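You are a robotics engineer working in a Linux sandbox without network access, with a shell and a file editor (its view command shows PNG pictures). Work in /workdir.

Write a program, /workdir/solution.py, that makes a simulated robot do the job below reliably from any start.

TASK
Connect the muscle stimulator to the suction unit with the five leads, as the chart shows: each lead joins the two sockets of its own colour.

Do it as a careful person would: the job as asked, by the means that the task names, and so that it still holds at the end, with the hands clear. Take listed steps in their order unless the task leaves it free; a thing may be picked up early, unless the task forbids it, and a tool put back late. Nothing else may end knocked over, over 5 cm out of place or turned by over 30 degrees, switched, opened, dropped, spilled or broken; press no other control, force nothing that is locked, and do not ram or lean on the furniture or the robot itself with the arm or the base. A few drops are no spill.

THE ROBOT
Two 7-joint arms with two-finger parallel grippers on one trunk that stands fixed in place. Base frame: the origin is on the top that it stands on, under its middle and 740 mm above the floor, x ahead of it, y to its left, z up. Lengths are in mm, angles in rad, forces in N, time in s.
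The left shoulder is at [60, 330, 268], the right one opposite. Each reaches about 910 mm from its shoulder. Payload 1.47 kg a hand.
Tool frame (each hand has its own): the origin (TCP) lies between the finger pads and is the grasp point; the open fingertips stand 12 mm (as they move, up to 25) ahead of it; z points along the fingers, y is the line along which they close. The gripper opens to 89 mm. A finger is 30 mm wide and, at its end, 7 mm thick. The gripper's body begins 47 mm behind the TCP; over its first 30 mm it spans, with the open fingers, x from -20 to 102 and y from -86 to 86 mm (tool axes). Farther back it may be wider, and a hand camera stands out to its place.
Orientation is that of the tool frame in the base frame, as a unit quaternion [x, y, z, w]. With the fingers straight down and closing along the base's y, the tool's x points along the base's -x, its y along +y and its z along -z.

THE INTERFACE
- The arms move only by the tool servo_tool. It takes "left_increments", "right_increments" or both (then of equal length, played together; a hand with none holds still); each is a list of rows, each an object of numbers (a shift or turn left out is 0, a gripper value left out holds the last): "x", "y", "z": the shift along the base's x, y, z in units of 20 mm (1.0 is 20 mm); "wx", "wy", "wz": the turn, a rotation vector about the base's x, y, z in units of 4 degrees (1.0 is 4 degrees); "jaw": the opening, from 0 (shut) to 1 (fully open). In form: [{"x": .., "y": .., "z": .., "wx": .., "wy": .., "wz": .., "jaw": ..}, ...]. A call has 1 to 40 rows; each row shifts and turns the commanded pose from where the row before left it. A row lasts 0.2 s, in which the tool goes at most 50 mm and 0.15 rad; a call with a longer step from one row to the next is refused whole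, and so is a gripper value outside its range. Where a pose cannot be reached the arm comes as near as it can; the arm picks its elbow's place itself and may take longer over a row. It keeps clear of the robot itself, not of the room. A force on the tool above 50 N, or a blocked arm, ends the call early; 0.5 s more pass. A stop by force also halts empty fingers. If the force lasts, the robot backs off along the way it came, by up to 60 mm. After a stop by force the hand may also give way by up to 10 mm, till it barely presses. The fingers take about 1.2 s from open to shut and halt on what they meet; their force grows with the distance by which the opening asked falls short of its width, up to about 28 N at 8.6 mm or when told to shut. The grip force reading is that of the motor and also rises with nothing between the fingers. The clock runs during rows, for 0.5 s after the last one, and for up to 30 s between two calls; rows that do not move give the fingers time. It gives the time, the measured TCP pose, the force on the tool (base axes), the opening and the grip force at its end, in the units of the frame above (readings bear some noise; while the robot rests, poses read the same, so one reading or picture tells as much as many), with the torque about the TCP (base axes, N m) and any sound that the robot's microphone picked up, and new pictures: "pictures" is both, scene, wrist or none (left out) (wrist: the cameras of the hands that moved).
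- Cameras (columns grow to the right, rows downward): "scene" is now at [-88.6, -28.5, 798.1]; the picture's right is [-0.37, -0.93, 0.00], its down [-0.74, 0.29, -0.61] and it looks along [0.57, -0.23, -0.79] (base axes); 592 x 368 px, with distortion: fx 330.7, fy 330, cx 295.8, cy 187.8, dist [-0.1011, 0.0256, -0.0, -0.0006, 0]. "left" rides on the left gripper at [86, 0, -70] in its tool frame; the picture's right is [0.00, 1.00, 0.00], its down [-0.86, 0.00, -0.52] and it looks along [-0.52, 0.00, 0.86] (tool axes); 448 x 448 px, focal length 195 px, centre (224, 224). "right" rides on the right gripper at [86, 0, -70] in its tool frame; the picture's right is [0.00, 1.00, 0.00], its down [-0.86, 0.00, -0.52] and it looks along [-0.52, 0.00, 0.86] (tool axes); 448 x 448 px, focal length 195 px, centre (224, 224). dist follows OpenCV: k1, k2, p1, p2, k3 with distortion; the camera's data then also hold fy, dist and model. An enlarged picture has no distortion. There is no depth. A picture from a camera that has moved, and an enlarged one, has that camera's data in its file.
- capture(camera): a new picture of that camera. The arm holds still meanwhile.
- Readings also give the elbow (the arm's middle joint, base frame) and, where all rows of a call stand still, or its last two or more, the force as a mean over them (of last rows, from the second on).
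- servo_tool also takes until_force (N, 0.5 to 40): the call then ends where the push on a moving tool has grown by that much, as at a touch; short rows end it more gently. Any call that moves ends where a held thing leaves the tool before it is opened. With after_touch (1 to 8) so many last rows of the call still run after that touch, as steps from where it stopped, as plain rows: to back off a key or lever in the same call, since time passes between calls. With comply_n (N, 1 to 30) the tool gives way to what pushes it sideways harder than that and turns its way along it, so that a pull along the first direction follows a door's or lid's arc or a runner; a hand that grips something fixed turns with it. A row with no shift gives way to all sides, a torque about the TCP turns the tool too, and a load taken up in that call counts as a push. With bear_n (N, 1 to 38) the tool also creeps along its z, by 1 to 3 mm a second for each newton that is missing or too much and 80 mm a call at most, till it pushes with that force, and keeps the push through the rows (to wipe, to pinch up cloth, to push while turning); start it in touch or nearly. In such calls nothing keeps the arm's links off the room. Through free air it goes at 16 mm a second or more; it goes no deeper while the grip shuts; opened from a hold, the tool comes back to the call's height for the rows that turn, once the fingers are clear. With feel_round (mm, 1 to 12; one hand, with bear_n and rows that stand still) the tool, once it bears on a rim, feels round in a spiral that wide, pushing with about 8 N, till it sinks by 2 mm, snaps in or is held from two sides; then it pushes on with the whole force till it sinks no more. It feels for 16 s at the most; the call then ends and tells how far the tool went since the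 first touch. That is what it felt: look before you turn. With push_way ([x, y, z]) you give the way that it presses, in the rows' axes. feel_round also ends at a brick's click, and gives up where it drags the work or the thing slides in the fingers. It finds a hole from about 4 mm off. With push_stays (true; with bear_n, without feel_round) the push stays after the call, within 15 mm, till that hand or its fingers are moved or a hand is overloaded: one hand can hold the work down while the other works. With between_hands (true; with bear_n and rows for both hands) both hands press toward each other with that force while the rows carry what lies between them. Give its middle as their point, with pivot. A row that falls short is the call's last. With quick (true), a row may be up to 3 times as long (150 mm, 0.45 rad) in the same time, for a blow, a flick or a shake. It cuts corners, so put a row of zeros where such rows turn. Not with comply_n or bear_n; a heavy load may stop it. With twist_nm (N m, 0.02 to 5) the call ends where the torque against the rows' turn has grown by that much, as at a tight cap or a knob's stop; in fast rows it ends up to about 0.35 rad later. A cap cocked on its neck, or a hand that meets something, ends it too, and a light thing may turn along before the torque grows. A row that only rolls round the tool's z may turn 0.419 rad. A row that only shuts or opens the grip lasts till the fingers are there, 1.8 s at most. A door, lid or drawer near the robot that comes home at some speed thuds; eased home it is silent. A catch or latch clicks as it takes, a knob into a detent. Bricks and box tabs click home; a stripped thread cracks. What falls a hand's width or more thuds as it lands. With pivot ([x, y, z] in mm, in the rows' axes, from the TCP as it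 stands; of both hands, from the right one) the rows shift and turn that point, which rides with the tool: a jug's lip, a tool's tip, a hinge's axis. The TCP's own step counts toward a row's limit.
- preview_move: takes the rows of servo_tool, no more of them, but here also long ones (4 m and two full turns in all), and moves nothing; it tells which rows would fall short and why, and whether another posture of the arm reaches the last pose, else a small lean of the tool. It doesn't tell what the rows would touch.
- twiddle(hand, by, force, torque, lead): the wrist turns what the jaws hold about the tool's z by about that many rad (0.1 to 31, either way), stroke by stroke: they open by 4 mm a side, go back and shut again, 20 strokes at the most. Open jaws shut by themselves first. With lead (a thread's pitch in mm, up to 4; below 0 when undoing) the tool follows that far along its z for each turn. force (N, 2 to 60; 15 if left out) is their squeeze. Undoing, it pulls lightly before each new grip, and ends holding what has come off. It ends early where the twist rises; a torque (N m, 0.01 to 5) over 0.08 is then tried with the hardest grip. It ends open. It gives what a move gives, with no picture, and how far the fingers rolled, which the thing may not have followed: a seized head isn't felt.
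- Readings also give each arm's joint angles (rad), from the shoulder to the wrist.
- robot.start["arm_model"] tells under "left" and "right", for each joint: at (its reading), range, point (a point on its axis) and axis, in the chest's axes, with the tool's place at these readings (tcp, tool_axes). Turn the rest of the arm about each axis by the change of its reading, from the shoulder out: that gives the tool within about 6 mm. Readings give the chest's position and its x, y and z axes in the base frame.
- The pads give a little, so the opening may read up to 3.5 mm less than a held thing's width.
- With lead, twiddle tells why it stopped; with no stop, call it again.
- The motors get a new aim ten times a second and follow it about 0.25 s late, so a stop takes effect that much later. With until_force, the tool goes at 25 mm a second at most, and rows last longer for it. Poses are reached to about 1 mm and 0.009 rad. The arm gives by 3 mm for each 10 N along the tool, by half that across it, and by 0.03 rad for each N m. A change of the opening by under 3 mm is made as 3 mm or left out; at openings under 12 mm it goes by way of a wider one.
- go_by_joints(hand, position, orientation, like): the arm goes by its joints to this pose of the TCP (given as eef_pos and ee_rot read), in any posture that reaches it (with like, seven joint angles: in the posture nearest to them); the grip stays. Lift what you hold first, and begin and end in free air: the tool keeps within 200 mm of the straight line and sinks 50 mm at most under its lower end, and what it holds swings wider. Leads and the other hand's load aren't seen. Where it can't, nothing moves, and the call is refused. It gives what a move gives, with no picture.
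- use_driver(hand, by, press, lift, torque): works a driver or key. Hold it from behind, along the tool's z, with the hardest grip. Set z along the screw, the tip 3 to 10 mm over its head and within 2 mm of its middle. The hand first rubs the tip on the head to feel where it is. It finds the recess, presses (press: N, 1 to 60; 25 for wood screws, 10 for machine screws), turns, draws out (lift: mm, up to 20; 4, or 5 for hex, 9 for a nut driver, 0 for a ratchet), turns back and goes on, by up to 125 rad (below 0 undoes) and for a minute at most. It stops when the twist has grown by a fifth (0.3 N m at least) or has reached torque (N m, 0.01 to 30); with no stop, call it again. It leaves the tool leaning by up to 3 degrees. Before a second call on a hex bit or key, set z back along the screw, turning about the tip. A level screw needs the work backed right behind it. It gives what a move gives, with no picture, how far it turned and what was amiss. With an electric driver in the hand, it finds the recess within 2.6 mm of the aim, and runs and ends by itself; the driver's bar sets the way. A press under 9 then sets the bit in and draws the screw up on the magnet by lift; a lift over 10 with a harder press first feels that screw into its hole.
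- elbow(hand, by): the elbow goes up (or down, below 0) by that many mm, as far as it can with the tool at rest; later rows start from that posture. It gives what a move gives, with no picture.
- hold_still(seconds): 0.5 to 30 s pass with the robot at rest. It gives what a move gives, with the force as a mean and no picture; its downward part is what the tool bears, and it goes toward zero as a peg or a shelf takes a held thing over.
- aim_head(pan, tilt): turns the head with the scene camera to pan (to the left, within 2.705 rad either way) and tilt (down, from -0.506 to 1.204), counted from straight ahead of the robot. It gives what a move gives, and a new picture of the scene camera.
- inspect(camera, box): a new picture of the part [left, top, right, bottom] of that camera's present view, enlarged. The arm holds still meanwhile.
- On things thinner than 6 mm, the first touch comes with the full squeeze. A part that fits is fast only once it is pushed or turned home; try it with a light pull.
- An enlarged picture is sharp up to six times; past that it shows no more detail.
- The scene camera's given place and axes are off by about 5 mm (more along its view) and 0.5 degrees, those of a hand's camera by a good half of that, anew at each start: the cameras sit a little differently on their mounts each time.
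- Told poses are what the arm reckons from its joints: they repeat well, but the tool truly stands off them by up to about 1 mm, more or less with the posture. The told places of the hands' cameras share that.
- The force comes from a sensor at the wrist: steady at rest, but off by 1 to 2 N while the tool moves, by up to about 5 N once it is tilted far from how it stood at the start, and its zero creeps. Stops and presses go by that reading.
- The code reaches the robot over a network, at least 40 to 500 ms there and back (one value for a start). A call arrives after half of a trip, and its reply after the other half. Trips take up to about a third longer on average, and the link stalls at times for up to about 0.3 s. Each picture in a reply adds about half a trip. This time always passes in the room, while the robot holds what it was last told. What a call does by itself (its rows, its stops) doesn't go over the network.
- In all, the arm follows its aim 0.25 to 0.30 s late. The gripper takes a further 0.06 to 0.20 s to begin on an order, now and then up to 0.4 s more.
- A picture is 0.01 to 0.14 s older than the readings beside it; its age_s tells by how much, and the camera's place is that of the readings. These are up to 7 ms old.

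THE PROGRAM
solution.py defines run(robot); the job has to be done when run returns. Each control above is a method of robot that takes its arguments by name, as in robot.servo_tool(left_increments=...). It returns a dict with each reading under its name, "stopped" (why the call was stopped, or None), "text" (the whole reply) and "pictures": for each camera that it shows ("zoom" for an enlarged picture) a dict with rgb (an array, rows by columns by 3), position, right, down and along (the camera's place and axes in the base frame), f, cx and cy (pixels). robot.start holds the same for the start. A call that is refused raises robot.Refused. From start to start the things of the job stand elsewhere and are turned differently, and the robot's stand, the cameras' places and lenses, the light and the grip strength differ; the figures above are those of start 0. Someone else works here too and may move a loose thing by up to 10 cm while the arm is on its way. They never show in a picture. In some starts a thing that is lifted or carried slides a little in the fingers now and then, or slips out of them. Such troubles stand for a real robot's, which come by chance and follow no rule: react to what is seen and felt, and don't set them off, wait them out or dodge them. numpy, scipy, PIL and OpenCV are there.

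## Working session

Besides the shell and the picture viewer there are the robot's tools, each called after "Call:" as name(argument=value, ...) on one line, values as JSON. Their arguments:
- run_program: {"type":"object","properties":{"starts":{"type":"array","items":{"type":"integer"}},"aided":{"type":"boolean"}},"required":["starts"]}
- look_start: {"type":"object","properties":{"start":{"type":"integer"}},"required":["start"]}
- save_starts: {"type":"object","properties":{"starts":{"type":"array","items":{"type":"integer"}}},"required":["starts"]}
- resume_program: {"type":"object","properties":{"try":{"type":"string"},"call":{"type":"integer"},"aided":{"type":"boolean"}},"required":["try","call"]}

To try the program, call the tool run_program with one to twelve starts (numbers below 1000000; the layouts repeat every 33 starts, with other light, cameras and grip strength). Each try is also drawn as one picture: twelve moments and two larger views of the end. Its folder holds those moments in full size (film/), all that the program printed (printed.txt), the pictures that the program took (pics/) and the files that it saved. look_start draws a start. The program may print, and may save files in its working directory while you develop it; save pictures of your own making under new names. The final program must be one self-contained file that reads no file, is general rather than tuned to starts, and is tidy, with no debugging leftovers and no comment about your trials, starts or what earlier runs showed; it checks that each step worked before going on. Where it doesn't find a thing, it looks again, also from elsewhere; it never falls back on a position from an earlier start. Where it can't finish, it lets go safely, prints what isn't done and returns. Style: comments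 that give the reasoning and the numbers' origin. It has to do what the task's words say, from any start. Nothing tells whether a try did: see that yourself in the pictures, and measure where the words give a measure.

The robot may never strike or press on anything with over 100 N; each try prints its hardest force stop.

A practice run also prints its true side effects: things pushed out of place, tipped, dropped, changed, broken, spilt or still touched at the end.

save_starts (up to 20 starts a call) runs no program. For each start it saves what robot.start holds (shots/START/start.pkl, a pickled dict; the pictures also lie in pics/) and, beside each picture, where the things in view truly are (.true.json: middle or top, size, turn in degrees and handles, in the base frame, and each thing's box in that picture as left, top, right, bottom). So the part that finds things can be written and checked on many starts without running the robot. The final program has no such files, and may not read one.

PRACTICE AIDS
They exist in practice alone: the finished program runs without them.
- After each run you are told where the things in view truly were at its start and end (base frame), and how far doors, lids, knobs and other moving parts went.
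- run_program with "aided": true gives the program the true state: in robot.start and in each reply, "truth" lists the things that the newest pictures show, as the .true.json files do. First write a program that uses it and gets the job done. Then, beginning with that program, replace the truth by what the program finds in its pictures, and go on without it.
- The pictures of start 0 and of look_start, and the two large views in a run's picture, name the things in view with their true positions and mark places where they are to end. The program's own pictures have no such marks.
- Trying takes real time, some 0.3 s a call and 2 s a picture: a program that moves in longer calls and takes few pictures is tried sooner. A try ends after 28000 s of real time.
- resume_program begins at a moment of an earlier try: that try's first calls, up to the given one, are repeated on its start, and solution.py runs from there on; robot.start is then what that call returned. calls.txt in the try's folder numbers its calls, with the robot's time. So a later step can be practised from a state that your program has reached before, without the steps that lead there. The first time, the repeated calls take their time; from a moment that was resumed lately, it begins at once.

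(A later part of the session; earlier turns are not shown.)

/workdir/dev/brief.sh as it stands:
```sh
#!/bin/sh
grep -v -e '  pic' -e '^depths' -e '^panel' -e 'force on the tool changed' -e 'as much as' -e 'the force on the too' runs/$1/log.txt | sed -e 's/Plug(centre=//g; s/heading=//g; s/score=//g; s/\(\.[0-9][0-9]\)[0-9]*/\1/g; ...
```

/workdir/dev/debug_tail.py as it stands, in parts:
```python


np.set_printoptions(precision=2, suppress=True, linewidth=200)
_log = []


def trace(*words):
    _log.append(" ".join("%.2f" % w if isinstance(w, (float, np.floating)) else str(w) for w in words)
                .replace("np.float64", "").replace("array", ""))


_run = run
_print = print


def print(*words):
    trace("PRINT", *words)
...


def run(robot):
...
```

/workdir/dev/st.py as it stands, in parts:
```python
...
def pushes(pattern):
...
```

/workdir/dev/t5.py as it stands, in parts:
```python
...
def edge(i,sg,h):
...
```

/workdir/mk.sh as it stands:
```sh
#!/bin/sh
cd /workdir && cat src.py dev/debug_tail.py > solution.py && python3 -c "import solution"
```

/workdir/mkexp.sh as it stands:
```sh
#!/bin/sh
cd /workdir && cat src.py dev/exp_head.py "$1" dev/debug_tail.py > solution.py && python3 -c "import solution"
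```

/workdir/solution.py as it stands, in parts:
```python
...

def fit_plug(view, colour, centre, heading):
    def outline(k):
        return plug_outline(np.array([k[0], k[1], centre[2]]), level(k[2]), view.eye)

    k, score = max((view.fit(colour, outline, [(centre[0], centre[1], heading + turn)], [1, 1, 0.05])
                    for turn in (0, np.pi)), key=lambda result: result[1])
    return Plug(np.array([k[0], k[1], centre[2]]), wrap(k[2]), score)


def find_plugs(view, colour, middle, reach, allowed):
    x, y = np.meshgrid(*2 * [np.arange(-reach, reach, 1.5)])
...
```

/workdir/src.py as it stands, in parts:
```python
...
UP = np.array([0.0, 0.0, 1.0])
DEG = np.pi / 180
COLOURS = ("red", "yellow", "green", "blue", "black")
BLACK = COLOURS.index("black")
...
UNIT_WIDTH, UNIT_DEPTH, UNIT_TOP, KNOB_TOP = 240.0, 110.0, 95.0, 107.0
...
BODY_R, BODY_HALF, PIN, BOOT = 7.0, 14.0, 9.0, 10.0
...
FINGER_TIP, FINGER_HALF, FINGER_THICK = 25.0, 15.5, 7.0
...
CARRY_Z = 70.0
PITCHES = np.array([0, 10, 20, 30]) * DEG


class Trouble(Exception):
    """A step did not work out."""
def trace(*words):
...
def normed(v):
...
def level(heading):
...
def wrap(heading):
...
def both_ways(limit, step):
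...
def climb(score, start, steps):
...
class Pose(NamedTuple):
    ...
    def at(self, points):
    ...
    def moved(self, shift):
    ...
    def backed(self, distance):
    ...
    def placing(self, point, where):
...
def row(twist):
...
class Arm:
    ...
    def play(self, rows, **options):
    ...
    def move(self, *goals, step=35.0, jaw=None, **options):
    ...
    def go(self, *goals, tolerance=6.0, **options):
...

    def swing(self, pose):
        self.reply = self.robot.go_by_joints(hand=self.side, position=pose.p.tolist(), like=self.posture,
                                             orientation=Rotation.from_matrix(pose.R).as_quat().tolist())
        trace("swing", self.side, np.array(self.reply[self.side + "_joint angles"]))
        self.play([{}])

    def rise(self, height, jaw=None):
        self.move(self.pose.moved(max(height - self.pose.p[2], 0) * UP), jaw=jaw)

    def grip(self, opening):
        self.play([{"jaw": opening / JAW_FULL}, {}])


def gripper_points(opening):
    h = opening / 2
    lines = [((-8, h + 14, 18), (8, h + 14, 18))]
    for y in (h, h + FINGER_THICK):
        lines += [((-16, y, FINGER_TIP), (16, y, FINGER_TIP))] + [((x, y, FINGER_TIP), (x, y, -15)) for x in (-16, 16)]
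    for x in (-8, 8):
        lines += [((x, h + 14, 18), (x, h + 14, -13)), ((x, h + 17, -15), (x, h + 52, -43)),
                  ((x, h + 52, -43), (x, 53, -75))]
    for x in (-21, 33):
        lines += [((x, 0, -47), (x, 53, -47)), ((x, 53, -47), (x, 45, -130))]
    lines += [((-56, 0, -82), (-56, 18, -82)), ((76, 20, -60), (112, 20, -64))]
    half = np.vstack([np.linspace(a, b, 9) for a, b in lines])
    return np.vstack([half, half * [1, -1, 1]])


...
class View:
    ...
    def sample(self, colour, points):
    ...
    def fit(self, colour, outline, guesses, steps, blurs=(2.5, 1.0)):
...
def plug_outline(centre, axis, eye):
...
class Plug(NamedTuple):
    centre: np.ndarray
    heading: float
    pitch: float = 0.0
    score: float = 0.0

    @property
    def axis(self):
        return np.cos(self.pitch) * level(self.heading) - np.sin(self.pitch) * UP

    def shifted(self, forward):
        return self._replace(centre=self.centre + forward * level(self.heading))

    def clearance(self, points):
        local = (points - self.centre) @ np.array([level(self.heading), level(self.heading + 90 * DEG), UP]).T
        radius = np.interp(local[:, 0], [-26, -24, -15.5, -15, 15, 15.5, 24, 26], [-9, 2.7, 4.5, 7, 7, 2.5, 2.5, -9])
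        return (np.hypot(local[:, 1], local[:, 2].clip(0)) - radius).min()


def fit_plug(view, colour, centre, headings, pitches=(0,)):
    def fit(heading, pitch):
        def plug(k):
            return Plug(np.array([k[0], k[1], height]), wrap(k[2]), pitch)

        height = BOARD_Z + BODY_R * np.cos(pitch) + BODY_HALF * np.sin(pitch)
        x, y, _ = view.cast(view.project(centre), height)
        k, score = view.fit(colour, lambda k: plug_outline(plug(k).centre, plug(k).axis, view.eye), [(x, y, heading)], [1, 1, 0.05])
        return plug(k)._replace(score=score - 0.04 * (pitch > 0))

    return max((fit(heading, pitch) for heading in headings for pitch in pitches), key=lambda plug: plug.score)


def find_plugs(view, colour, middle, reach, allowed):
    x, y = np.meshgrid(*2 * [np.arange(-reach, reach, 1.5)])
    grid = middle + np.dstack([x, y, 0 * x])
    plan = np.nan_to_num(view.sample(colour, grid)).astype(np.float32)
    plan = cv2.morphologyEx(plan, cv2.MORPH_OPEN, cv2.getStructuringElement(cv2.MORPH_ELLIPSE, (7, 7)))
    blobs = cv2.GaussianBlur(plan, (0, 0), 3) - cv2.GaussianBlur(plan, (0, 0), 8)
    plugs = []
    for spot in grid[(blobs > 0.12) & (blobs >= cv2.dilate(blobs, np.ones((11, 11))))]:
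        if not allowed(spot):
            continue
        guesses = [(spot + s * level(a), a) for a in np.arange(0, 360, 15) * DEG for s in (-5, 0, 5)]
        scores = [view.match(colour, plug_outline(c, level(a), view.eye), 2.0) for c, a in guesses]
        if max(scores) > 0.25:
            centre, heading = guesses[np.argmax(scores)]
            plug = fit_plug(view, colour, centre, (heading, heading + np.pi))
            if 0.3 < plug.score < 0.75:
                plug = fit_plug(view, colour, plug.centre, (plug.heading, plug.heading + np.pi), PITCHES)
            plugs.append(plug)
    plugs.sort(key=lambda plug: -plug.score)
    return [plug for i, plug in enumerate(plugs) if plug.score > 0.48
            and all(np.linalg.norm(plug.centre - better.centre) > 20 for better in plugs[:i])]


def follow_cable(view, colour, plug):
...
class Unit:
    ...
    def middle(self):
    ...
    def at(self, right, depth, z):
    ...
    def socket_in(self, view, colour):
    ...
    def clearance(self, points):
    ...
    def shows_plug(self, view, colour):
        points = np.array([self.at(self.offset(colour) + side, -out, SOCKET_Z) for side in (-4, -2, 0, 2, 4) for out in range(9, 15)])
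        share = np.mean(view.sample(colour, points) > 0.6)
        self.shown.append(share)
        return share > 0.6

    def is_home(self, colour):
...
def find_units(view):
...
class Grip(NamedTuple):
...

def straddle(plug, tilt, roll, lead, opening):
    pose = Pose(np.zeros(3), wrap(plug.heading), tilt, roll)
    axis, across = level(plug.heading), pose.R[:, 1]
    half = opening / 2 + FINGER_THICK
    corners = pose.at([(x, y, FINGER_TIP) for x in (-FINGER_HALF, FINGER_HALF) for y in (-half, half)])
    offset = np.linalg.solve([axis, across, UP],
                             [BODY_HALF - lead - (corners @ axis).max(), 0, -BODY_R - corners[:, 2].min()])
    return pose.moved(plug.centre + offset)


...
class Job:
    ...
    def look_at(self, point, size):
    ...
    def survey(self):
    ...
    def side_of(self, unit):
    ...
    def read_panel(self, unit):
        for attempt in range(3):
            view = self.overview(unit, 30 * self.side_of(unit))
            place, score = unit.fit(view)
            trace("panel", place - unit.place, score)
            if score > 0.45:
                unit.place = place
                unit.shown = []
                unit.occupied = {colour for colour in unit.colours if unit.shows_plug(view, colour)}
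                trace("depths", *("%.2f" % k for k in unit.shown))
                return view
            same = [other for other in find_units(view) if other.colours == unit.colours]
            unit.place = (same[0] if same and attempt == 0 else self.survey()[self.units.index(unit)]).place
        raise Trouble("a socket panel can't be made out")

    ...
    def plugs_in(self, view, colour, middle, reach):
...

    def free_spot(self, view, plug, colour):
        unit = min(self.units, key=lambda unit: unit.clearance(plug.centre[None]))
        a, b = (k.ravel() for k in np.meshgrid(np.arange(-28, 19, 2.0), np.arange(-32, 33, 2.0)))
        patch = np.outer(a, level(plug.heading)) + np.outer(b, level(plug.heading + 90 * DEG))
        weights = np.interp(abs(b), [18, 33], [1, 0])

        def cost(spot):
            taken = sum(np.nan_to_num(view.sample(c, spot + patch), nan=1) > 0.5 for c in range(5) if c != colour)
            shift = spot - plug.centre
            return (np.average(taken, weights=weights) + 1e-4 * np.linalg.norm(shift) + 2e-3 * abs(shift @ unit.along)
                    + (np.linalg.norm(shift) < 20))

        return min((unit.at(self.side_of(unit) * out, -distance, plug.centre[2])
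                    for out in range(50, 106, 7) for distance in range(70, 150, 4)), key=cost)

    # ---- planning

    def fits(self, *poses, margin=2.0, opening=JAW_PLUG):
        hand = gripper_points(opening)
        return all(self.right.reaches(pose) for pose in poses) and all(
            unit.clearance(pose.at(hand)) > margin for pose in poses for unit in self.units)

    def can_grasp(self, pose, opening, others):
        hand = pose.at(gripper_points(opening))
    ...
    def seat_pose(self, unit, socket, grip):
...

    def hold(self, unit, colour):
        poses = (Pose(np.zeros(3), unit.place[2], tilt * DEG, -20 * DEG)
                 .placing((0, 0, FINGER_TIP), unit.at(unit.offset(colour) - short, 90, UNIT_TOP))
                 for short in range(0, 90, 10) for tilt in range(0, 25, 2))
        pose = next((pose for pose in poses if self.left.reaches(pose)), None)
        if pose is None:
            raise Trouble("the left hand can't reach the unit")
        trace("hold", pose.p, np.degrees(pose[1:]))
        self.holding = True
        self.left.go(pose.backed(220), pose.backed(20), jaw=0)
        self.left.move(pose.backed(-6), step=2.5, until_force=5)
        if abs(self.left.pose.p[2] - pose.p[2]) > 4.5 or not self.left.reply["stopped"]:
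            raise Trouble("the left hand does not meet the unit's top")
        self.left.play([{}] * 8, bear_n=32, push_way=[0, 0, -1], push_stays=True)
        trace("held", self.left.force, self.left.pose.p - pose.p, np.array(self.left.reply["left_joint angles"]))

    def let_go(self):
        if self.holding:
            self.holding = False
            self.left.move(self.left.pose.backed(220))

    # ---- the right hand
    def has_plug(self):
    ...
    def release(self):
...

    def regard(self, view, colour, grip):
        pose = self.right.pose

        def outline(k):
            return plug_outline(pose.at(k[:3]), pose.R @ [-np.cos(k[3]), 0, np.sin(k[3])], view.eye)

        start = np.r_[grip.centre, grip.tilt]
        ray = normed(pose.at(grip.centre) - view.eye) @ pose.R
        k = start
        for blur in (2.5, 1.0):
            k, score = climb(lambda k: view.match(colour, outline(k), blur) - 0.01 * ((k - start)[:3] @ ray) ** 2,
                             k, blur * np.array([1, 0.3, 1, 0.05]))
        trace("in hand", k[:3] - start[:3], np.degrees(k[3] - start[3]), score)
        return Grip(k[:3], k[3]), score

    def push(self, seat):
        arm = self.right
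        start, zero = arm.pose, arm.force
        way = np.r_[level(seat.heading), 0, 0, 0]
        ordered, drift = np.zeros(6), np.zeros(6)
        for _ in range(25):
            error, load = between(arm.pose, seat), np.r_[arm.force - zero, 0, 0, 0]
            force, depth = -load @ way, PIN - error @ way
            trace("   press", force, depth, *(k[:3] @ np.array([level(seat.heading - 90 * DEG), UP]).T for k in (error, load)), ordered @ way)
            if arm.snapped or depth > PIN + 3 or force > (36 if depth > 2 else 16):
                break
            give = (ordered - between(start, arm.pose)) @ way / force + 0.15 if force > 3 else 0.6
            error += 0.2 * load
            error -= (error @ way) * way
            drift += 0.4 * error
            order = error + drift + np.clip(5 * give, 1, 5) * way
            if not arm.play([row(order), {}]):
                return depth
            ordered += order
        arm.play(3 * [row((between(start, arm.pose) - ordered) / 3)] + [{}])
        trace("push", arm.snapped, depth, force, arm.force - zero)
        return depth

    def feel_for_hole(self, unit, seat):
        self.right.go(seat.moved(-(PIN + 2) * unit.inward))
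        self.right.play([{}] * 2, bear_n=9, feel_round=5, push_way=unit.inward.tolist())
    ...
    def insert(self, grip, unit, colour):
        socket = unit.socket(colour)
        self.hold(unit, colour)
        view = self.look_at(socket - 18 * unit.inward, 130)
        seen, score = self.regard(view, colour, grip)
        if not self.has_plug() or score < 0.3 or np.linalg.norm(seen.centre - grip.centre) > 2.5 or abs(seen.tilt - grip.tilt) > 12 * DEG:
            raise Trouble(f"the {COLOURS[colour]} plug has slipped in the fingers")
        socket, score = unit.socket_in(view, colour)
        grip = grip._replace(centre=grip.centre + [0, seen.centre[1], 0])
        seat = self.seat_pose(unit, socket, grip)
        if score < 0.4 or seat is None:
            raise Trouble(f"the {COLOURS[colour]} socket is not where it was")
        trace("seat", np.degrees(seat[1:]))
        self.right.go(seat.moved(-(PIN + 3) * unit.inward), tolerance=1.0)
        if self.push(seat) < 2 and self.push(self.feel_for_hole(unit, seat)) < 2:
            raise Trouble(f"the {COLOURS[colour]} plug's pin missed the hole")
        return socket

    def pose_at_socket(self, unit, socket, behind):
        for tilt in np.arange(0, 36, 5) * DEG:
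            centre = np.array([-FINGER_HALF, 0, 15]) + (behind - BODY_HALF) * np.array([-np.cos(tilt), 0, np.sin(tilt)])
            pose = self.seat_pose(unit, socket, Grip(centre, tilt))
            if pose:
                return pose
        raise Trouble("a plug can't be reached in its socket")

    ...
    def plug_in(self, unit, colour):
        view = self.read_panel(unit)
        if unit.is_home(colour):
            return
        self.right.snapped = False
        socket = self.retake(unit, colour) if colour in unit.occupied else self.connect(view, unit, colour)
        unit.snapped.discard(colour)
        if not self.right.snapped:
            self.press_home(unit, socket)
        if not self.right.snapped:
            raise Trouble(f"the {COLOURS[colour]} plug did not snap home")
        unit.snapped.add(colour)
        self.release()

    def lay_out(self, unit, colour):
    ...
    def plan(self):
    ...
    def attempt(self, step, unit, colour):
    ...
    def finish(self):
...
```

View /workdir/v/a.png

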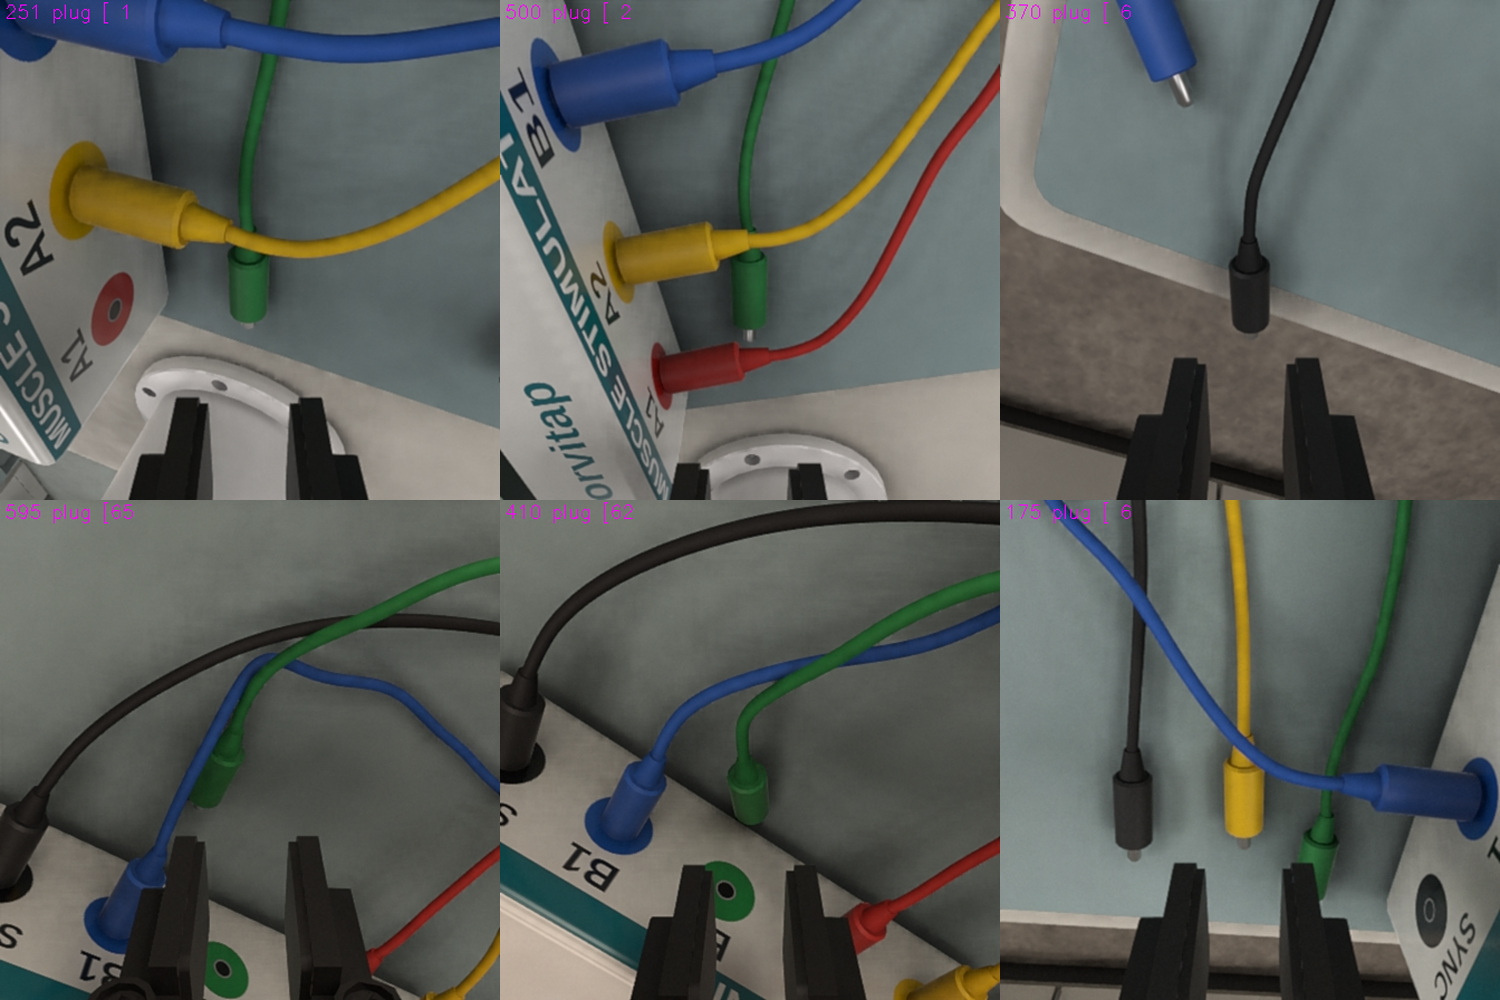

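```bash
cd /workdir && python3 - <<'E'
import re
s=open('src.py').read()
def rep(a,b,n=1):
    global s
    assert s.count(a)==n,(a,s.count(a))
    s=s.replace(a,b)
def between(a,b,new):
    global s
    i=s.index(a); j=s.index(b,i)
    s=s[:i]+new+s[j:]
rep("PITCHES = np.array([0, 10, 20, 30]) * DEG\n","")
rep('''    pitch: float = 0.0
    score: float = 0.0

    @property
    def axis(self):
        return np.cos(self.pitch) * level(self.heading) - np.sin(self.pitch) * UP
''','''    score: float = 0.0
''')
between("def fit_plug(","def find_plugs(",'''def fit_plug(view, colour, centre, heading):
    def outline(k):
        return plug_outline(np.r_[k[:2], centre[2]], level(k[2]), view.eye)

    k, score = view.fit(colour, outline, [np.r_[centre[:2], heading]], [1, 1, 0.05])
    plug = Plug(np.r_[k[:2], centre[2]], wrap(k[2]))
    return plug._replace(score=score + 0.04 * len(follow_cable(view, colour, plug)[:3]))


''')
between("            plug = fit_plug(view, colour, centre, (heading","    plugs.sort(",'''            plugs += [fit_plug(view, colour, centre, heading + turn) for turn in (0, np.pi)]
''')
rep("if plug.score > 0.48\n","if plug.score > (0.66 if colour == BLACK else 0.5)\n")
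between("    def swing(self, pose):","    def rise(",'''    def swing(self, pose):
        for _ in range(2):
            try:
                self.reply = self.robot.go_by_joints(hand=self.side, position=pose.p.tolist(), like=self.posture,
                                                     orientation=Rotation.from_matrix(pose.R).as_quat().tolist())
                self.play([{}])
                break
            except self.robot.Refused:
                trace("swing refused")
                self.go(pose)
        trace("swing", self.side, np.array(self.reply[self.side + "_joint angles"]))

''')
rep('''        share = np.mean(view.sample(colour, points) > 0.6)
        self.shown.append(share)
        return share > 0.6
''','''        return np.mean(view.sample(colour, points) > 0.6) > 0.6
''')
rep("                unit.shown = []\n","")
rep('''trace("depths", *("%.2f" % k for k in unit.shown))''','''trace("occupied", unit.occupied)''')
between("    def free_spot(","    # ---- planning",'''    def free_spot(self, view, plug, colour):
        unit = min(self.units, key=lambda unit: unit.clearance(plug.centre[None]))
        a, b = (k.ravel() for k in np.meshgrid(np.arange(-28, 27, 2.0), np.arange(-32, 33, 2.0)))
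        patch = np.outer(a, level(plug.heading)) + np.outer(b, level(plug.heading + 90 * DEG))
        weights = np.interp(abs(b), [18, 33], [1, 0])

        def cost(spot):
            samples = [np.nan_to_num(view.sample(c, spot + patch), nan=1) for c in range(5) if c != colour]
            taken = sum(sample > 0.5 + min(np.median(sample), 0.4) for sample in samples)
            shift = spot - plug.centre
            return (np.average(taken, weights=weights) + 1e-3 * np.linalg.norm(shift) + 2e-3 * abs(shift @ unit.along)
                    + (np.linalg.norm(shift) < 20))

        return min((unit.at(self.side_of(unit) * out, -distance, plug.centre[2])
                    for out in range(50, 106, 7) for distance in range(66, 150, 4)), key=cost)

''')
between("    def hold(self","    def let_go(",'''    def hold(self, unit, colour):
        def touching(short, tilt):
            pose = Pose(np.zeros(3), unit.place[2], tilt, -20 * DEG)
            pose = pose.placing((0, 0, FINGER_TIP), unit.at(unit.offset(colour) - short, 90, UNIT_TOP))
            return pose.moved((UNIT_TOP - fingertips(pose, 0)[:, 2].min()) * UP)

        poses = (touching(short, tilt * DEG) for short in range(0, 90, 10) for tilt in range(0, 25, 2))
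        pose = next(filter(self.left.reaches, poses), None)
        if pose is None:
            raise Trouble("the left hand can't reach the unit")
        trace("hold", pose.p, np.degrees(pose[1:]))
        self.holding = True
        self.left.go(pose.backed(220), pose.backed(12), jaw=0)
        if self.left.move(pose.backed(-8), step=1.4, until_force=5) or abs(self.left.pose.p[2] - pose.p[2]) > 6:
            trace("left", self.left.pose.p - pose.p)
            raise Trouble("the left hand does not meet the unit's top")
        trace("touch", self.left.pose.p - pose.p)
        self.left.play([{}] * 8, bear_n=32, push_way=[0, 0, -1], push_stays=True)
        trace("held", self.left.force, self.left.pose.p - pose.p, np.array(self.left.reply["left_joint angles"]))

''')
rep('''def gripper_points(opening):''','''def fingertips(pose, opening):
    half = opening / 2 + FINGER_THICK
    return pose.at([(x, y, FINGER_TIP) for x in (-FINGER_HALF, FINGER_HALF) for y in (-half, half)])


def gripper_points(opening):''')
rep('''    half = opening / 2 + FINGER_THICK
    corners = pose.at([(x, y, FINGER_TIP) for x in (-FINGER_HALF, FINGER_HALF) for y in (-half, half)])
''','''    corners = fingertips(pose, opening)
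''')
rep('''    centre: np.ndarray
    tilt: float

''','''    centre: np.ndarray
    tilt: float

    @property
    def axis(self):
        return np.array([-np.cos(self.tilt), 0, np.sin(self.tilt)])

    @property
    def up(self):
        return np.array([-np.sin(self.tilt), 0, -np.cos(self.tilt)])

''')
between("    def regard(self","    def pose_at_socket(",'''    def regard(self, view, colour, grip):
        pose = self.right.pose
        ray = normed(pose.at(grip.centre) - view.eye) @ pose.R

        def match(k, blur=2.5):
            trial = Grip(grip.centre + k[:3], grip.tilt + k[3])
            outline = plug_outline(pose.at(trial.centre), pose.R @ trial.axis, view.eye)
            return view.match(colour, outline, blur) - 0.01 * (k[:3] @ ray) ** 2

        slides = np.outer(np.arange(-8, 9), np.cross(ray, [0, 1, 0]))
        k = max((np.r_[slide, dip] for slide in slides for dip in both_ways(30, 6)), key=match)
        for blur in (2.5, 1.0):
            k, score = climb(lambda k: match(k, blur), k, blur * np.array([1, 0.3, 1, 0.05]))
        slide, dip = k[:3], k[3] - np.interp(grip.tilt, [0, 20 * DEG], [3.6 * DEG, 0])
        trace("in hand", slide, np.degrees(dip), score)
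        if not self.has_plug() or score < 0.3 or np.linalg.norm(slide) > 7 or abs(dip) > 30 * DEG:
            raise Trouble(f"the {COLOURS[colour]} plug has slipped in the fingers")
        if abs(dip) < 7 * DEG:
            return Grip(grip.centre + slide * (1 if np.linalg.norm(slide[::2]) > 1.8 else [0, 1, 0]), grip.tilt)
        slide += ray * (BODY_HALF * np.sin(abs(dip)) - slide @ grip.up) / (ray @ grip.up)
        seen = Grip(grip.centre + slide, grip.tilt + dip)
        held = seen._replace(tilt=np.clip(seen.tilt, 0, 35 * DEG))
        return held._replace(centre=seen.centre + (BODY_HALF + PIN) * (seen.axis - held.axis))

    def push(self, seat, probing):
        arm = self.right
        start, zero = arm.pose, arm.force
        way = np.r_[level(seat.heading), 0, 0, 0]
        ordered, drift, felt = np.zeros(6), np.zeros(6), []
        for _ in range(25):
            error, load = between(arm.pose, seat), np.r_[arm.force - zero, 0, 0, 0]
            force, depth = -load @ way, PIN - error @ way
            trace("   press", force, depth, *(k[:3] @ np.array([level(seat.heading - 90 * DEG), UP]).T for k in (error, load)), ordered @ way)
            if force > 2:
                felt.append((force, depth))
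            blocked = probing and force > 11 and force - felt[0][0] > 6 and depth - felt[0][1] < 0.8
            if arm.snapped or blocked or force > 36 or depth > PIN + 4:
                break
            give = (ordered - between(start, arm.pose)) @ way / force + 0.15 if force > 3 else 0.6
            error += 0.1 * load
            error -= (error @ way) * way
            drift += 0.4 * error
            order = error + drift + np.clip(5 * give, 1, 5) * way
            if not arm.play([row(order), {}]):
                return Push(depth, 50, False)
            ordered += order
        arm.play(3 * [row((between(start, arm.pose) - ordered) / 3)] + [{}])
        trace("push", arm.snapped, depth, force, arm.force - zero)
        return Push(depth, max(felt, default=[0])[0], blocked and not arm.snapped)

    def insert(self, grip, unit, colour):
        self.hold(unit, colour)
        view = self.look_at(unit.socket(colour) - 18 * unit.inward, 130)
        grip = self.regard(view, colour, grip)
        socket, score = unit.socket_in(view, colour)
        seat = self.seat_pose(unit, socket, grip)
        if score < 0.4 or seat is None:
            raise Trouble(f"the {COLOURS[colour]} plug can't be lined up with its socket")
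        trace("seat", np.degrees(seat[1:]))
        offset, guess = np.zeros(3), None
        others = [z * UP for z in (2.5, -2.5, 5, -5, 7.5, -7.5)] + [side * unit.along for side in (2.5, -2.5)]
        while others:
            aim = seat.moved(offset)
            self.right.go(aim.moved(-(PIN + 6) * unit.inward), tolerance=1.0)
            pushed = self.push(aim, probing=True)
            if self.right.snapped or (pushed.force > 16 and not pushed.blocked):
                return socket
            self.right.move(self.right.pose.moved(-(pushed.depth + 6) * unit.inward))
            if not pushed.blocked:
                break
            guess = -pushed.depth * UP if guess is None else guess
            others.sort(key=lambda other: np.linalg.norm((other - guess) * [3, 3, 1]))
            offset = others.pop(0)
            trace("missed", offset)
        raise Trouble(f"the {COLOURS[colour]} plug's pin missed the hole")

''')
rep('''def straddle(''','''class Push(NamedTuple):
    depth: float
    force: float
    blocked: bool


def straddle(''')
rep('''            centre = np.array([-FINGER_HALF, 0, 15]) + (behind - BODY_HALF) * np.array([-np.cos(tilt), 0, np.sin(tilt)])
            pose = self.seat_pose(unit, socket, Grip(centre, tilt))
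''','''            edge = Grip(np.array([-FINGER_HALF, 0, 15]), tilt)
            pose = self.seat_pose(unit, socket, Grip(edge.centre + (behind - BODY_HALF) * edge.axis, tilt))
''')
rep('''        self.look_at(socket - 18 * unit.inward, 130)
        trace("behind", self.right.width, np.degrees(seat[1:]))
        for lift in (0, 3, -3):
            if not self.right.snapped:
                self.push(seat.moved(lift * UP))
''','''        trace("behind", self.look_at(socket - 18 * unit.inward, 130) and self.right.width, np.degrees(seat[1:]))
        for lift in (0, 3, -3):
            if self.right.snapped or self.push(seat.moved(lift * UP), probing=False).force < 16:
                return
''')
rep('''        unit.snapped.add(colour)
        self.release()''','''        unit.snapped.add(colour)
        unit.occupied.add(colour)
        self.release()''')
open('src.py','w').write(s)
E
./mk.sh; cat dev/t13.py
```

```text
import sys; sys.path.insert(0,'/workdir'); sys.path.insert(0,'/workdir/dev')
import pickle, time, glob
from src import *
from rp import load
np.set_printoptions(precision=1,suppress=True,linewidth=200)
class R: start=pickle.load(open('shots/0/start.pkl','rb'))
job=Job(R)
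for run in sys.argv[1:]:
    pics,shift,L=load(run)
    us=[find_units(View(p,shift))[0] for p in pics if p['label'].startswith('unit')]
    job.units=sorted(us,key=lambda u:u.middle@us[0].along); mid=(us[0].middle+us[1].middle)/2; u=job.units[0]
    out=[]
    for p in [p for p in pics if p['label'].startswith('panel')][:14]:
        v=View(p,shift)
        for q in job.plugs_in(v,BLACK,v.eye,300):
            d=q.centre-mid
            out.append('%d:(%.0f,%.0f) %.2f c%d'%(p['n'],d@u.along,-d@u.inward,q.score,len(follow_cable(v,BLACK,q))))
    print(run,' '.join(out))
```

```bash
cd /workdir && cat > dev/t18.py <<'E'
import sys; sys.path.insert(0,'/workdir'); sys.path.insert(0,'/workdir/dev')
import pickle, time, glob, types
src=open('/workdir/src.py').read().replace('0.66 if colour == BLACK','0.5 if colour == BLACK'); exec(src)
from rp import load
np.set_printoptions(precision=1,suppress=True,linewidth=200)
class R: start=pickle.load(open('shots/0/start.pkl','rb'))
job=Job(R)
for run in sorted(glob.glob(sys.argv[1])):
    run=run[5:]
    pics,shift,L=load(run)
    us=[find_units(View(p,shift))[0] for p in pics if p['label'].startswith('unit')]
    job.units=sorted(us,key=lambda u:u.middle@us[0].along); mid=(us[0].middle+us[1].middle)/2; u=job.units[0]
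    out={}
    for p in [p for p in pics if p['label'].startswith('panel')][:14]:
        v=View(p,shift)
        w=min(us,key=lambda u:np.linalg.norm(u.middle-v.eye)); w.place,sc=w.fit(v); w.occupied={c for c in range(5) if w.shows_plug(v,c)}
        done=[l.split()[2:4] for l in L[:p['line']] if l.startswith('== plug_in')][:-1]
        for a,b in done:
            if job.units[int(a)] is not w: job.units[int(a)].occupied.add(COLOURS.index(b))
        for q in job.plugs_in(v,BLACK,v.eye,300):
            d=q.centre-mid
            out.setdefault((int(round(d@u.along/20)*20),int(round(-d@u.inward/20)*20)),[]).append(q.score)
    print(run[-3:],' '.join('%s %.2f-%.2f x%d'%(k,min(v),max(v),len(v)) for k,v in out.items()))
E
time python3 dev/t18.py 'runs/027_*'
```

```text
200 (-220, 100) 0.91-0.92 x3 (220, 100) 0.91-0.93 x9 (-140, 0) 0.52-0.52 x1 (-40, 140) 0.53-0.53 x1 (40, 120) 0.50-0.58 x2 (-200, 0) 0.52-0.52 x1
201 (-220, 100) 1.00-1.01 x3 (220, 100) 1.00-1.02 x6 (160, 0) 0.55-0.56 x2 (200, 0) 0.53-0.53 x1 (-140, 0) 0.56-0.57 x2 (-40, 140) 0.51-0.51 x1 (-100, 0) 0.50-0.51 x2 (100, 0) 0.55-0.55 x1 (60, 0) 0.53-0.53 x1 (120, 100) 0.50-0.50 x1 (-200, 0) 0.58-0.58 x1 (100, 20) 0.56-0.56 x1 (160, 20) 0.55-0.55 x1 (120, 140) 0.53-0.53 x1 (240, 100) 1.01-1.02 x3
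202 (-220, 100) 0.93-0.95 x3 (220, 100) 0.91-0.99 x6 (220, 40) 0.50-0.50 x1 (160, 0) 0.54-0.56 x4 (200, 0) 0.51-0.53 x4 (-140, 0) 0.52-0.53 x2 (-60, 100) 0.50-0.50 x1 (200, 20) 0.56-0.56 x1 (80, 100) 0.53-0.53 x1 (60, 0) 0.52-0.52 x1 (-20, -20) 0.51-0.52 x2 (20, 140) 0.51-0.51 x1 (60, 120) 0.51-0.64 x2 (-200, 0) 0.55-0.56 x2 (100, 0) 0.56-0.56 x1 (80, 140) 0.53-0.53 x1 (120, 140) 0.52-0.52 x1 (60, 160) 0.51-0.60 x2
203 (-220, 100) 0.93-0.94 x3 (220, 100) 0.94-0.96 x7 (-140, 0) 0.54-0.54 x2 (100, 0) 0.51-0.51 x1
204 (-220, 100) 0.93-0.93 x3 (220, 100) 0.93-0.95 x4 (-140, 0) 0.50-0.50 x1 (100, 0) 0.51-0.53 x3 (220, 120) 0.95-0.95 x2 (80, 140) 0.54-0.54 x1
206 (-220, 100) 0.92-0.93 x3 (220, 100) 0.93-0.98 x6 (160, 0) 0.51-0.52 x4 (-140, 0) 0.52-0.52 x2 (-40, 140) 0.53-0.54 x2 (100, 0) 0.52-0.53 x3 (120, 100) 0.52-0.52 x1 (80, 100) 0.50-0.50 x1 (60, 0) 0.50-0.50 x1 (100, 140) 0.54-0.54 x1 (-200, 20) 0.54-0.55 x2 (60, 140) 0.62-0.62 x1 (0, 120) 0.52-0.52 x1 (100, 120) 0.52-0.52 x1 (20, 140) 0.51-0.51 x1 (40, 160) 0.64-0.64 x1 (100, 160) 0.50-0.50 x1
209 (-220, 100) 1.00-1.00 x3 (220, 100) 1.00-1.01 x6 (160, 0) 0.51-0.52 x4 (-140, 0) 0.53-0.54 x2 (-40, 140) 0.58-0.58 x1 (100, 0) 0.53-0.53 x2 (200, 20) 0.52-0.52 x1 (80, 100) 0.51-0.51 x1 (-180, 20) 0.54-0.54 x1 (120, 140) 0.55-0.55 x1 (60, 160) 0.50-0.54 x2 (-200, 20) 0.56-0.56 x1 (-40, 120) 0.52-0.52 x1
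212 (-220, 100) 0.80-0.81 x3 (220, 100) 0.80-0.91 x9 (80, 100) 0.57-0.58 x2 (-60, 140) 0.56-0.56 x1 (60, 180) 0.51-0.51 x1
217 (-220, 100) 0.85-0.89 x3 (220, 100) 0.84-0.94 x4 (160, 0) 0.50-0.51 x2 (-80, 100) 0.51-0.51 x1 (-140, 0) 0.50-0.50 x1 (200, 100) 0.88-0.94 x2 (80, 100) 0.56-0.56 x1 (40, 120) 0.53-0.53 x1 (100, 0) 0.52-0.53 x2 (60, 140) 0.60-0.63 x2 (-200, 20) 0.51-0.54 x2 (100, 120) 0.55-0.55 x1 (20, 140) 0.56-0.56 x1 (100, 140) 0.51-0.51 x1
226 (-220, 100) 0.99-1.01 x8 (20, -20) 0.52-0.61 x2 (220, 100) 1.01-1.01 x2 (160, 0) 0.51-0.51 x2 (-140, 0) 0.52-0.52 x1 (240, 100) 0.99-1.01 x4 (100, 0) 0.51-0.52 x3 (-200, 0) 0.52-0.54 x5
227 (-220, 100) 0.89-0.90 x3 (220, 100) 0.88-0.92 x7 (-140, 0) 0.51-0.51 x2 (-40, 140) 0.51-0.52 x2 (-200, 0) 0.52-0.52 x1 (100, 100) 0.52-0.53 x2 (100, 20) 0.51-0.52 x5 (160, 20) 0.50-0.50 x3 (80, 100) 0.60-0.64 x3 (-20, -20) 0.54-0.54 x1
230 (-220, 100) 0.91-0.92 x3 (220, 100) 0.91-0.97 x8 (-20, -20) 0.54-0.54 x1 (160, 0) 0.50-0.56 x4 (-140, 0) 0.53-0.55 x2 (100, 0) 0.51-0.53 x5 (40, 120) 0.52-0.74 x2 (-200, 0) 0.55-0.55 x1 (100, 120) 0.59-0.59 x1 (160, 20) 0.55-0.57 x2 (100, 20) 0.52-0.52 x2 (140, 140) 0.52-0.52 x1 (220, 120) 0.97-0.97 x1
real	2m45.159s
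user	2m45.195s
sys	0m0.272s
```

```bash
cd /workdir && sed -i 's/0.66 if colour == BLACK/0.7 if colour == BLACK/' src.py && head -5 runs/027_start200/calls.txt | cut -c1-150 && cat > dev/e20.py <<'E'


_errors = [np.array([3.5, 0, -3.5]), np.array([0, 0, -5.0]), np.array([0, 3.5, 0]), np.array([0, 0, 3.0])]
_regard = Job.regard


def _bad_regard(self, view, colour, grip):
    grip = _regard(self, view, colour, grip)
    e = _errors.pop(0) if _errors else 0
    trace("ERROR", e)
    return grip._replace(centre=grip.centre + e)


Job.regard = _bad_regard


def run(robot):
    robot.start["pictures"] = robot.capture(camera="right")["pictures"]
    job = Job(robot)
    job.left.rise(400)
    job.left.swing(Pose(np.array([400.0, 300, 400]), 45 * DEG))
    job.units = job.survey()
    for step in job.plan()[:4]:
        job.attempt(*step)
    job.finish()
E
./mkexp.sh dev/e20.py
```

```text
1 1.7 s servo_tool
2 3.3 s go_by_joints
3 4.2 s servo_tool
4 5.3 s servo_tool
5 8.2 s go_by_joints
```

Call:
resume_program(try="027_start200", call=1)

```text
start 200: the program ran to its end; ended at 403 s after 271 calls; force stops 0; side effects: none; picture: runs/028_start200/film.png
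truly, at the start (base frame, mm): red lead middle [425.0, -411.0, 13.0]; red plug middle [198.0, -383.0, 17.0], turned 83.0 degrees; red plug middle [652.0, -440.0, 17.0], turned 84.0 degrees; yellow lead middle [432.0, -350.0, 13.0]; yellow plug middle [206.0, -321.0, 17.0], turned 83.0 degrees; yellow plug middle [660.0, -378.0, 17.0], turned -98.0 degrees; blue lead middle [421.0, -442.0, 13.0]; blue plug middle [194.0, -413.0, 17.0], turned 85.0 degrees; blue plug middle [648.0, -471.0, 17.0], turned -98.0 degrees; green lead middle [437.0, -319.0, 13.0]; green plug middle [210.0, -290.0, 17.0], turned 83.0 degrees; green plug middle [663.0, -348.0, 17.0], turned -97.0 degrees; black lead middle [428.0, -380.0, 13.0]; black plug middle [202.0, -352.0, 17.0], turned 87.0 degrees; black plug middle [656.0, -409.0, 17.0], turned -98.0 degrees; wiring chart middle [433.0, 13.0, 133.0], turned -17.0 degrees
truly, at the end (base frame, mm): red lead middle [420.0, -429.0, 20.0]; red plug middle [223.0, -389.0, 17.0], turned 72.0 degrees; red plug middle [529.0, -315.0, 50.0], turned -10.0 degrees; yellow lead middle [435.0, -351.0, 13.0]; yellow plug middle [208.0, -324.0, 17.0], turned -97.0 degrees; yellow plug middle [662.0, -382.0, 17.0], turned 82.0 degrees; blue lead middle [453.0, -397.0, 28.0]; blue plug middle [315.0, -288.0, 50.0], turned 172.0 degrees; blue plug middle [616.0, -327.0, 50.0], turned 175.0 degrees; green lead middle [439.0, -320.0, 13.0]; green plug middle [212.0, -292.0, 17.0], turned -96.0 degrees; green plug middle [666.0, -351.0, 17.0], turned 82.0 degrees; black lead middle [445.0, -400.0, 28.0]; black plug middle [401.0, -299.0, 50.0], turned 1.0 degrees; black plug middle [643.0, -421.0, 17.0], turned -98.0 degrees; muscle stimulator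 middle [323.0, -219.0, 59.0], turned -7.0 degrees
Trouble: the blue plug can't be lined up with its socket.
```

```bash
cd /workdir; dev/brief.sh 028_start200 130 | sed -n '14,400p' | grep -v "^swing\|^others\|^occupied\|^shut\|^hold\|^plug" | awk '/^ press/{printf "(%s,%s) ",$2,$3; next}{print}'
```

```text
grasp [172.83 20. 0. ] 18.50 True
down [-0.28 -0.45 0.51] [ 0.7 0. -0.7]
stopped left stopped in row 13 (l [0.7 0.3 0.3]
touch [ 0.31 -1.73 -1.39]
held [-6.2 13.3 31.6] [ 0.41 -1.73 -1.49] [ 0.8 0.32 0.26 2.08 0.3 0.49 -2.5 ]
in hand [ 0.14 0.14 -0.17] -0.26 0.64
ERROR [ 3.5 0. -3.5]
socket [ 0.12 -2.05] 0.97
PRINT Trouble: the blue plug can't be lined up with its socket.
== plug_in 0 blue 75.30
grasp [167.72 20. -2. ] 18.50 True
down [0.18 0.1 0.16] [ 0.5 0.2 -0.5]
stopped left stopped in row 13 (l [ 1.1 -0.1 -0.1]
touch [ 0.17 -1.14 -1.59]
held [-6.3 14.1 31.1] [ 0.87 -1.74 -1.49] [ 0.74 0.32 0.31 2.08 0.26 0.49 -2.46]
in hand [ 0.36 -0.03 0.18] -0.31 0.60
ERROR [ 0. 0. -5.]
socket [ 0.16 -2.81] 0.97
seat [82.77 19.92 5. ]
(0.00,-5.92) (-0.04,-2.94) (3.78,-0.85) (9.43,-0.74) (16.19,-0.89) push False -0.89 16.19 [-0.2 0. 0.2]
missed [0. 0. 2.5]
(0.00,-6.60) (0.10,-3.63) (3.28,-0.84) (6.80,-0.81) (10.17,-0.84) (19.21,-0.71) push False -0.71 19.21 [ 0.8 -2. 0.4]
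missed [-0. -0. -2.5]
(0.00,-6.63) (0.60,-3.70) (0.56,-0.65) (10.20,-0.45) (16.71,-0.22) push False -0.22 16.71 [ 0.1 -0.6 -0.3]
missed [0. 0. 5.]
(0.00,-5.72) (0.12,-2.40) (2.27,-0.19) (14.38,-0.17) push False -0.17 14.38 [-0.5 -1.1 -0.3]
missed [-0. -0. -5.]
(0.00,-5.79) (0.31,-2.99) (3.08,-0.43) (8.66,-0.58) (13.41,-0.14) push False -0.14 13.41 [-0.2 -0.3 0.2]
missed [0. 0. 7.5]
(0.00,-6.38) (0.29,-3.40) (0.01,-0.79) (8.52,0.20) (12.54,0.55) (11.78,3.23) (17.08,4.31) (20.49,4.99) (23.09,7.10) (22.80,9.16) (23.16,11.00) (27.53,12.78) (33.50,12.80) (43.68,12.91) push False 12.91 43.68 [ 0.5 -0.8 -0.3]
behind 6.00 [82.77 0. 0. ]
(0.00,-0.61) (2.68,1.86) (4.48,4.30) (12.16,4.34) (17.27,4.37) (20.01,5.68) heard snap
(20.07,7.82) push True 7.82 20.07 [ 1.7 -2. -0.3]
== plug_in 1 blue 181.30
grasp [7.15 0. 0. ] 18.50 True
down [1.25 0.68 0.5 ] [ 0.5 0.1 -0.1]
stopped left stopped in row 13 (l [ 1.2 -0.4 0.3]
touch [ 1.06 -0.82 -1.61]
held [-12.4 12.9 31.7] [ 2.66 -2.12 -1.91] [ 0.64 0.98 0.18 1.04 0.01 0.72 -2.53]
in hand [0.32 0.26 0.26] -1.82 0.74
ERROR [0. 3.5 0. ]
socket [ 0.14 -1.46] 0.96
seat [82.54 0.23 0. ]
(0.00,-5.91) (-0.04,-3.17) (0.07,-0.50) (2.66,0.67) (6.16,0.58) (11.85,0.88) push False 0.88 11.85 [ 0.1 -0.9 -0.1]
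missed [-0. -0. -2.5]
(0.00,-5.95) (-0.07,-3.00) (-0.10,0.24) (3.57,0.39) (8.20,0.40) (13.86,0.38) push False 0.38 13.86 [-0.4 -0.4 -0.1]
missed [0. 0. 2.5]
(0.00,-5.85) (0.05,-3.51) (0.07,-0.28) (3.73,0.19) (9.20,0.14) (14.47,0.26) push False 0.26 14.47 [ 0.1 -0.7 0. ]
missed [-0. -0. -5.]
(0.00,-6.09) (0.57,-3.26) (0.59,-0.05) (3.48,0.14) (8.67,0.09) (14.01,0.08) push False 0.08 14.01 [ 0.1 -1.1 -0.1]
missed [0. 0. 5.]
(0.00,-6.91) (0.16,-3.38) (0.21,-0.10) (3.87,-0.01) (7.49,0.03) (11.92,0.07) push False 0.07 11.92 [-0.8 -2.8 0.5]
missed [-0. -0. -7.5]
(0.00,-6.67) (-0.09,-3.27) (0.13,-0.88) (3.79,-0.31) (8.57,-0.44) (13.19,-0.34) push False -0.34 13.19 [ 0. -1.1 -0.5]
missed [ 2.48 -0.32 0. ]
(0.00,-6.36) (0.21,-3.72) (1.18,-0.73) (4.61,-0.52) (8.95,-0.52) (14.69,-0.39) push False -0.39 14.69 [-0.3 -0.7 -0.3]
missed [-2.48 0.32 -0. ]
(0.00,-6.17) (0.10,-2.83) (0.67,-0.35) (2.54,1.62) (4.79,2.99) (7.16,4.33) (8.07,7.04) heard snap
(11.44,9.03) push True 9.03 11.44 [ 0.3 -0.9 -0.9]
== plug_in 1 red 294.50
grasp [-8.67 0. 0. ] 18.50 True
down [-0.12 -0.87 0.4 ] [0.7 0.2 0. ]
stopped left stopped in row 13 (l [0.7 0.1 0.2]
touch [-0.24 -0.86 -1.49]
held [-11.5 13.9 32.2] [ 0.96 -1.46 -1.49] [ 0.58 0.86 0.29 1.21 0.09 0.89 -2.59]
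in hand [-0. -0.16 -0.11] 0.73 0.71
ERROR [0. 0. 3.]
socket [ 0.29 -2.19] 0.95
seat [82.32 -0.12 0. ]
(0.00,-5.67) (-0.40,-2.45) (0.17,0.89) (3.24,1.34) (9.10,1.21) (13.48,1.28) push False 1.28 13.48 [ 0.1 -0.2 -0.7]
missed [-0. -0. -2.5]
(0.00,-6.55) (0.22,-3.29) (0.07,0.15) (2.23,2.05) (4.64,3.80) (7.08,4.32) (9.73,6.00) heard snap
(8.86,10.13) push True 10.13 8.86 [ 1.9 -1.9 0.6]
== plug_in 0 black 350.10
grasp [172.65 20. 0. ] 18.50 True
down [-0.45 -0.39 0.81] [ 1.3 0.1 -0.6]
stopped left stopped in row 13 (l [0.9 0.1 0.2]
touch [ 0.16 -1.42 -1.29]
held [-8.1 15.8 32.9] [ 0.96 -2.02 -1.59] [ 0.58 0.53 0.38 1.78 0.12 0.62 -2.49]
in hand [-0.48 0.16 0.38] 3.00 0.67
ERROR 0
socket [-0.01 -3.08] 0.89
seat [82.45 19.74 0. ]
(0.00,-6.50) (-0.24,-3.26) (-0.15,-0.08) (2.06,1.60) (6.42,3.65) (8.86,4.12) (13.30,5.22) (17.28,5.89) heard snap
(14.76,9.85) push True 9.85 14.76 [ 0.2 -1. -0.9]
```

```bash
cd /workdir && python3 - <<'E'
import sys; sys.path.insert(0,'dev')
from st import *
S=pushes('runs/027_*/log.txt')
for F,dF,adv in ((8,4,0.5),(8,4,0.6),(7,4,0.5),(7,3.5,0.4),(8,3,0.4)):
    hit=[]
    for s in S:
        P=s['P']; t=None
        for f,d in P[:,:2]:
            if t is None and f>2: t=(f,d)
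            if t and f>F and f-t[0]>dF and d-t[1]<adv: hit.append((s['ok'],round(f),s['run'][-3:])); break
    print(F,dF,adv,hit)
s=open('src.py').read()
a="blocked = probing and force > 11 and force - felt[0][0] > 6 and depth - felt[0][1] < 0.8"
assert a in s
s=s.replace(a,"entering = probing and (not felt or depth - felt[0][1] < 0.6)\n            blocked = entering and force > 9 and force - felt[0][0] > 4")
a="order = error + drift + np.clip(5 * give, 1, 5) * way"
assert a in s
s=s.replace(a,"order = error + drift + np.clip((3.5 if entering and depth > -2 else 5) * give, 1, 5) * way")
open('src.py','w').write(s)
E
./mk.sh; cp src.py dev/src_v5.py
```

```text
8 4 0.5 [(False, 13, '226'), (False, 9, '230')]
8 4 0.6 [(True, 8, '201'), (False, 13, '226'), (False, 9, '230')]
7 4 0.5 [(True, 8, '201'), (False, 13, '226'), (False, 9, '230')]
7 3.5 0.4 [(True, 8, '201'), (True, 8, '217'), (False, 13, '226'), (False, 9, '230')]
8 3 0.4 [(True, 8, '217'), (False, 13, '226'), (False, 9, '230')]
```

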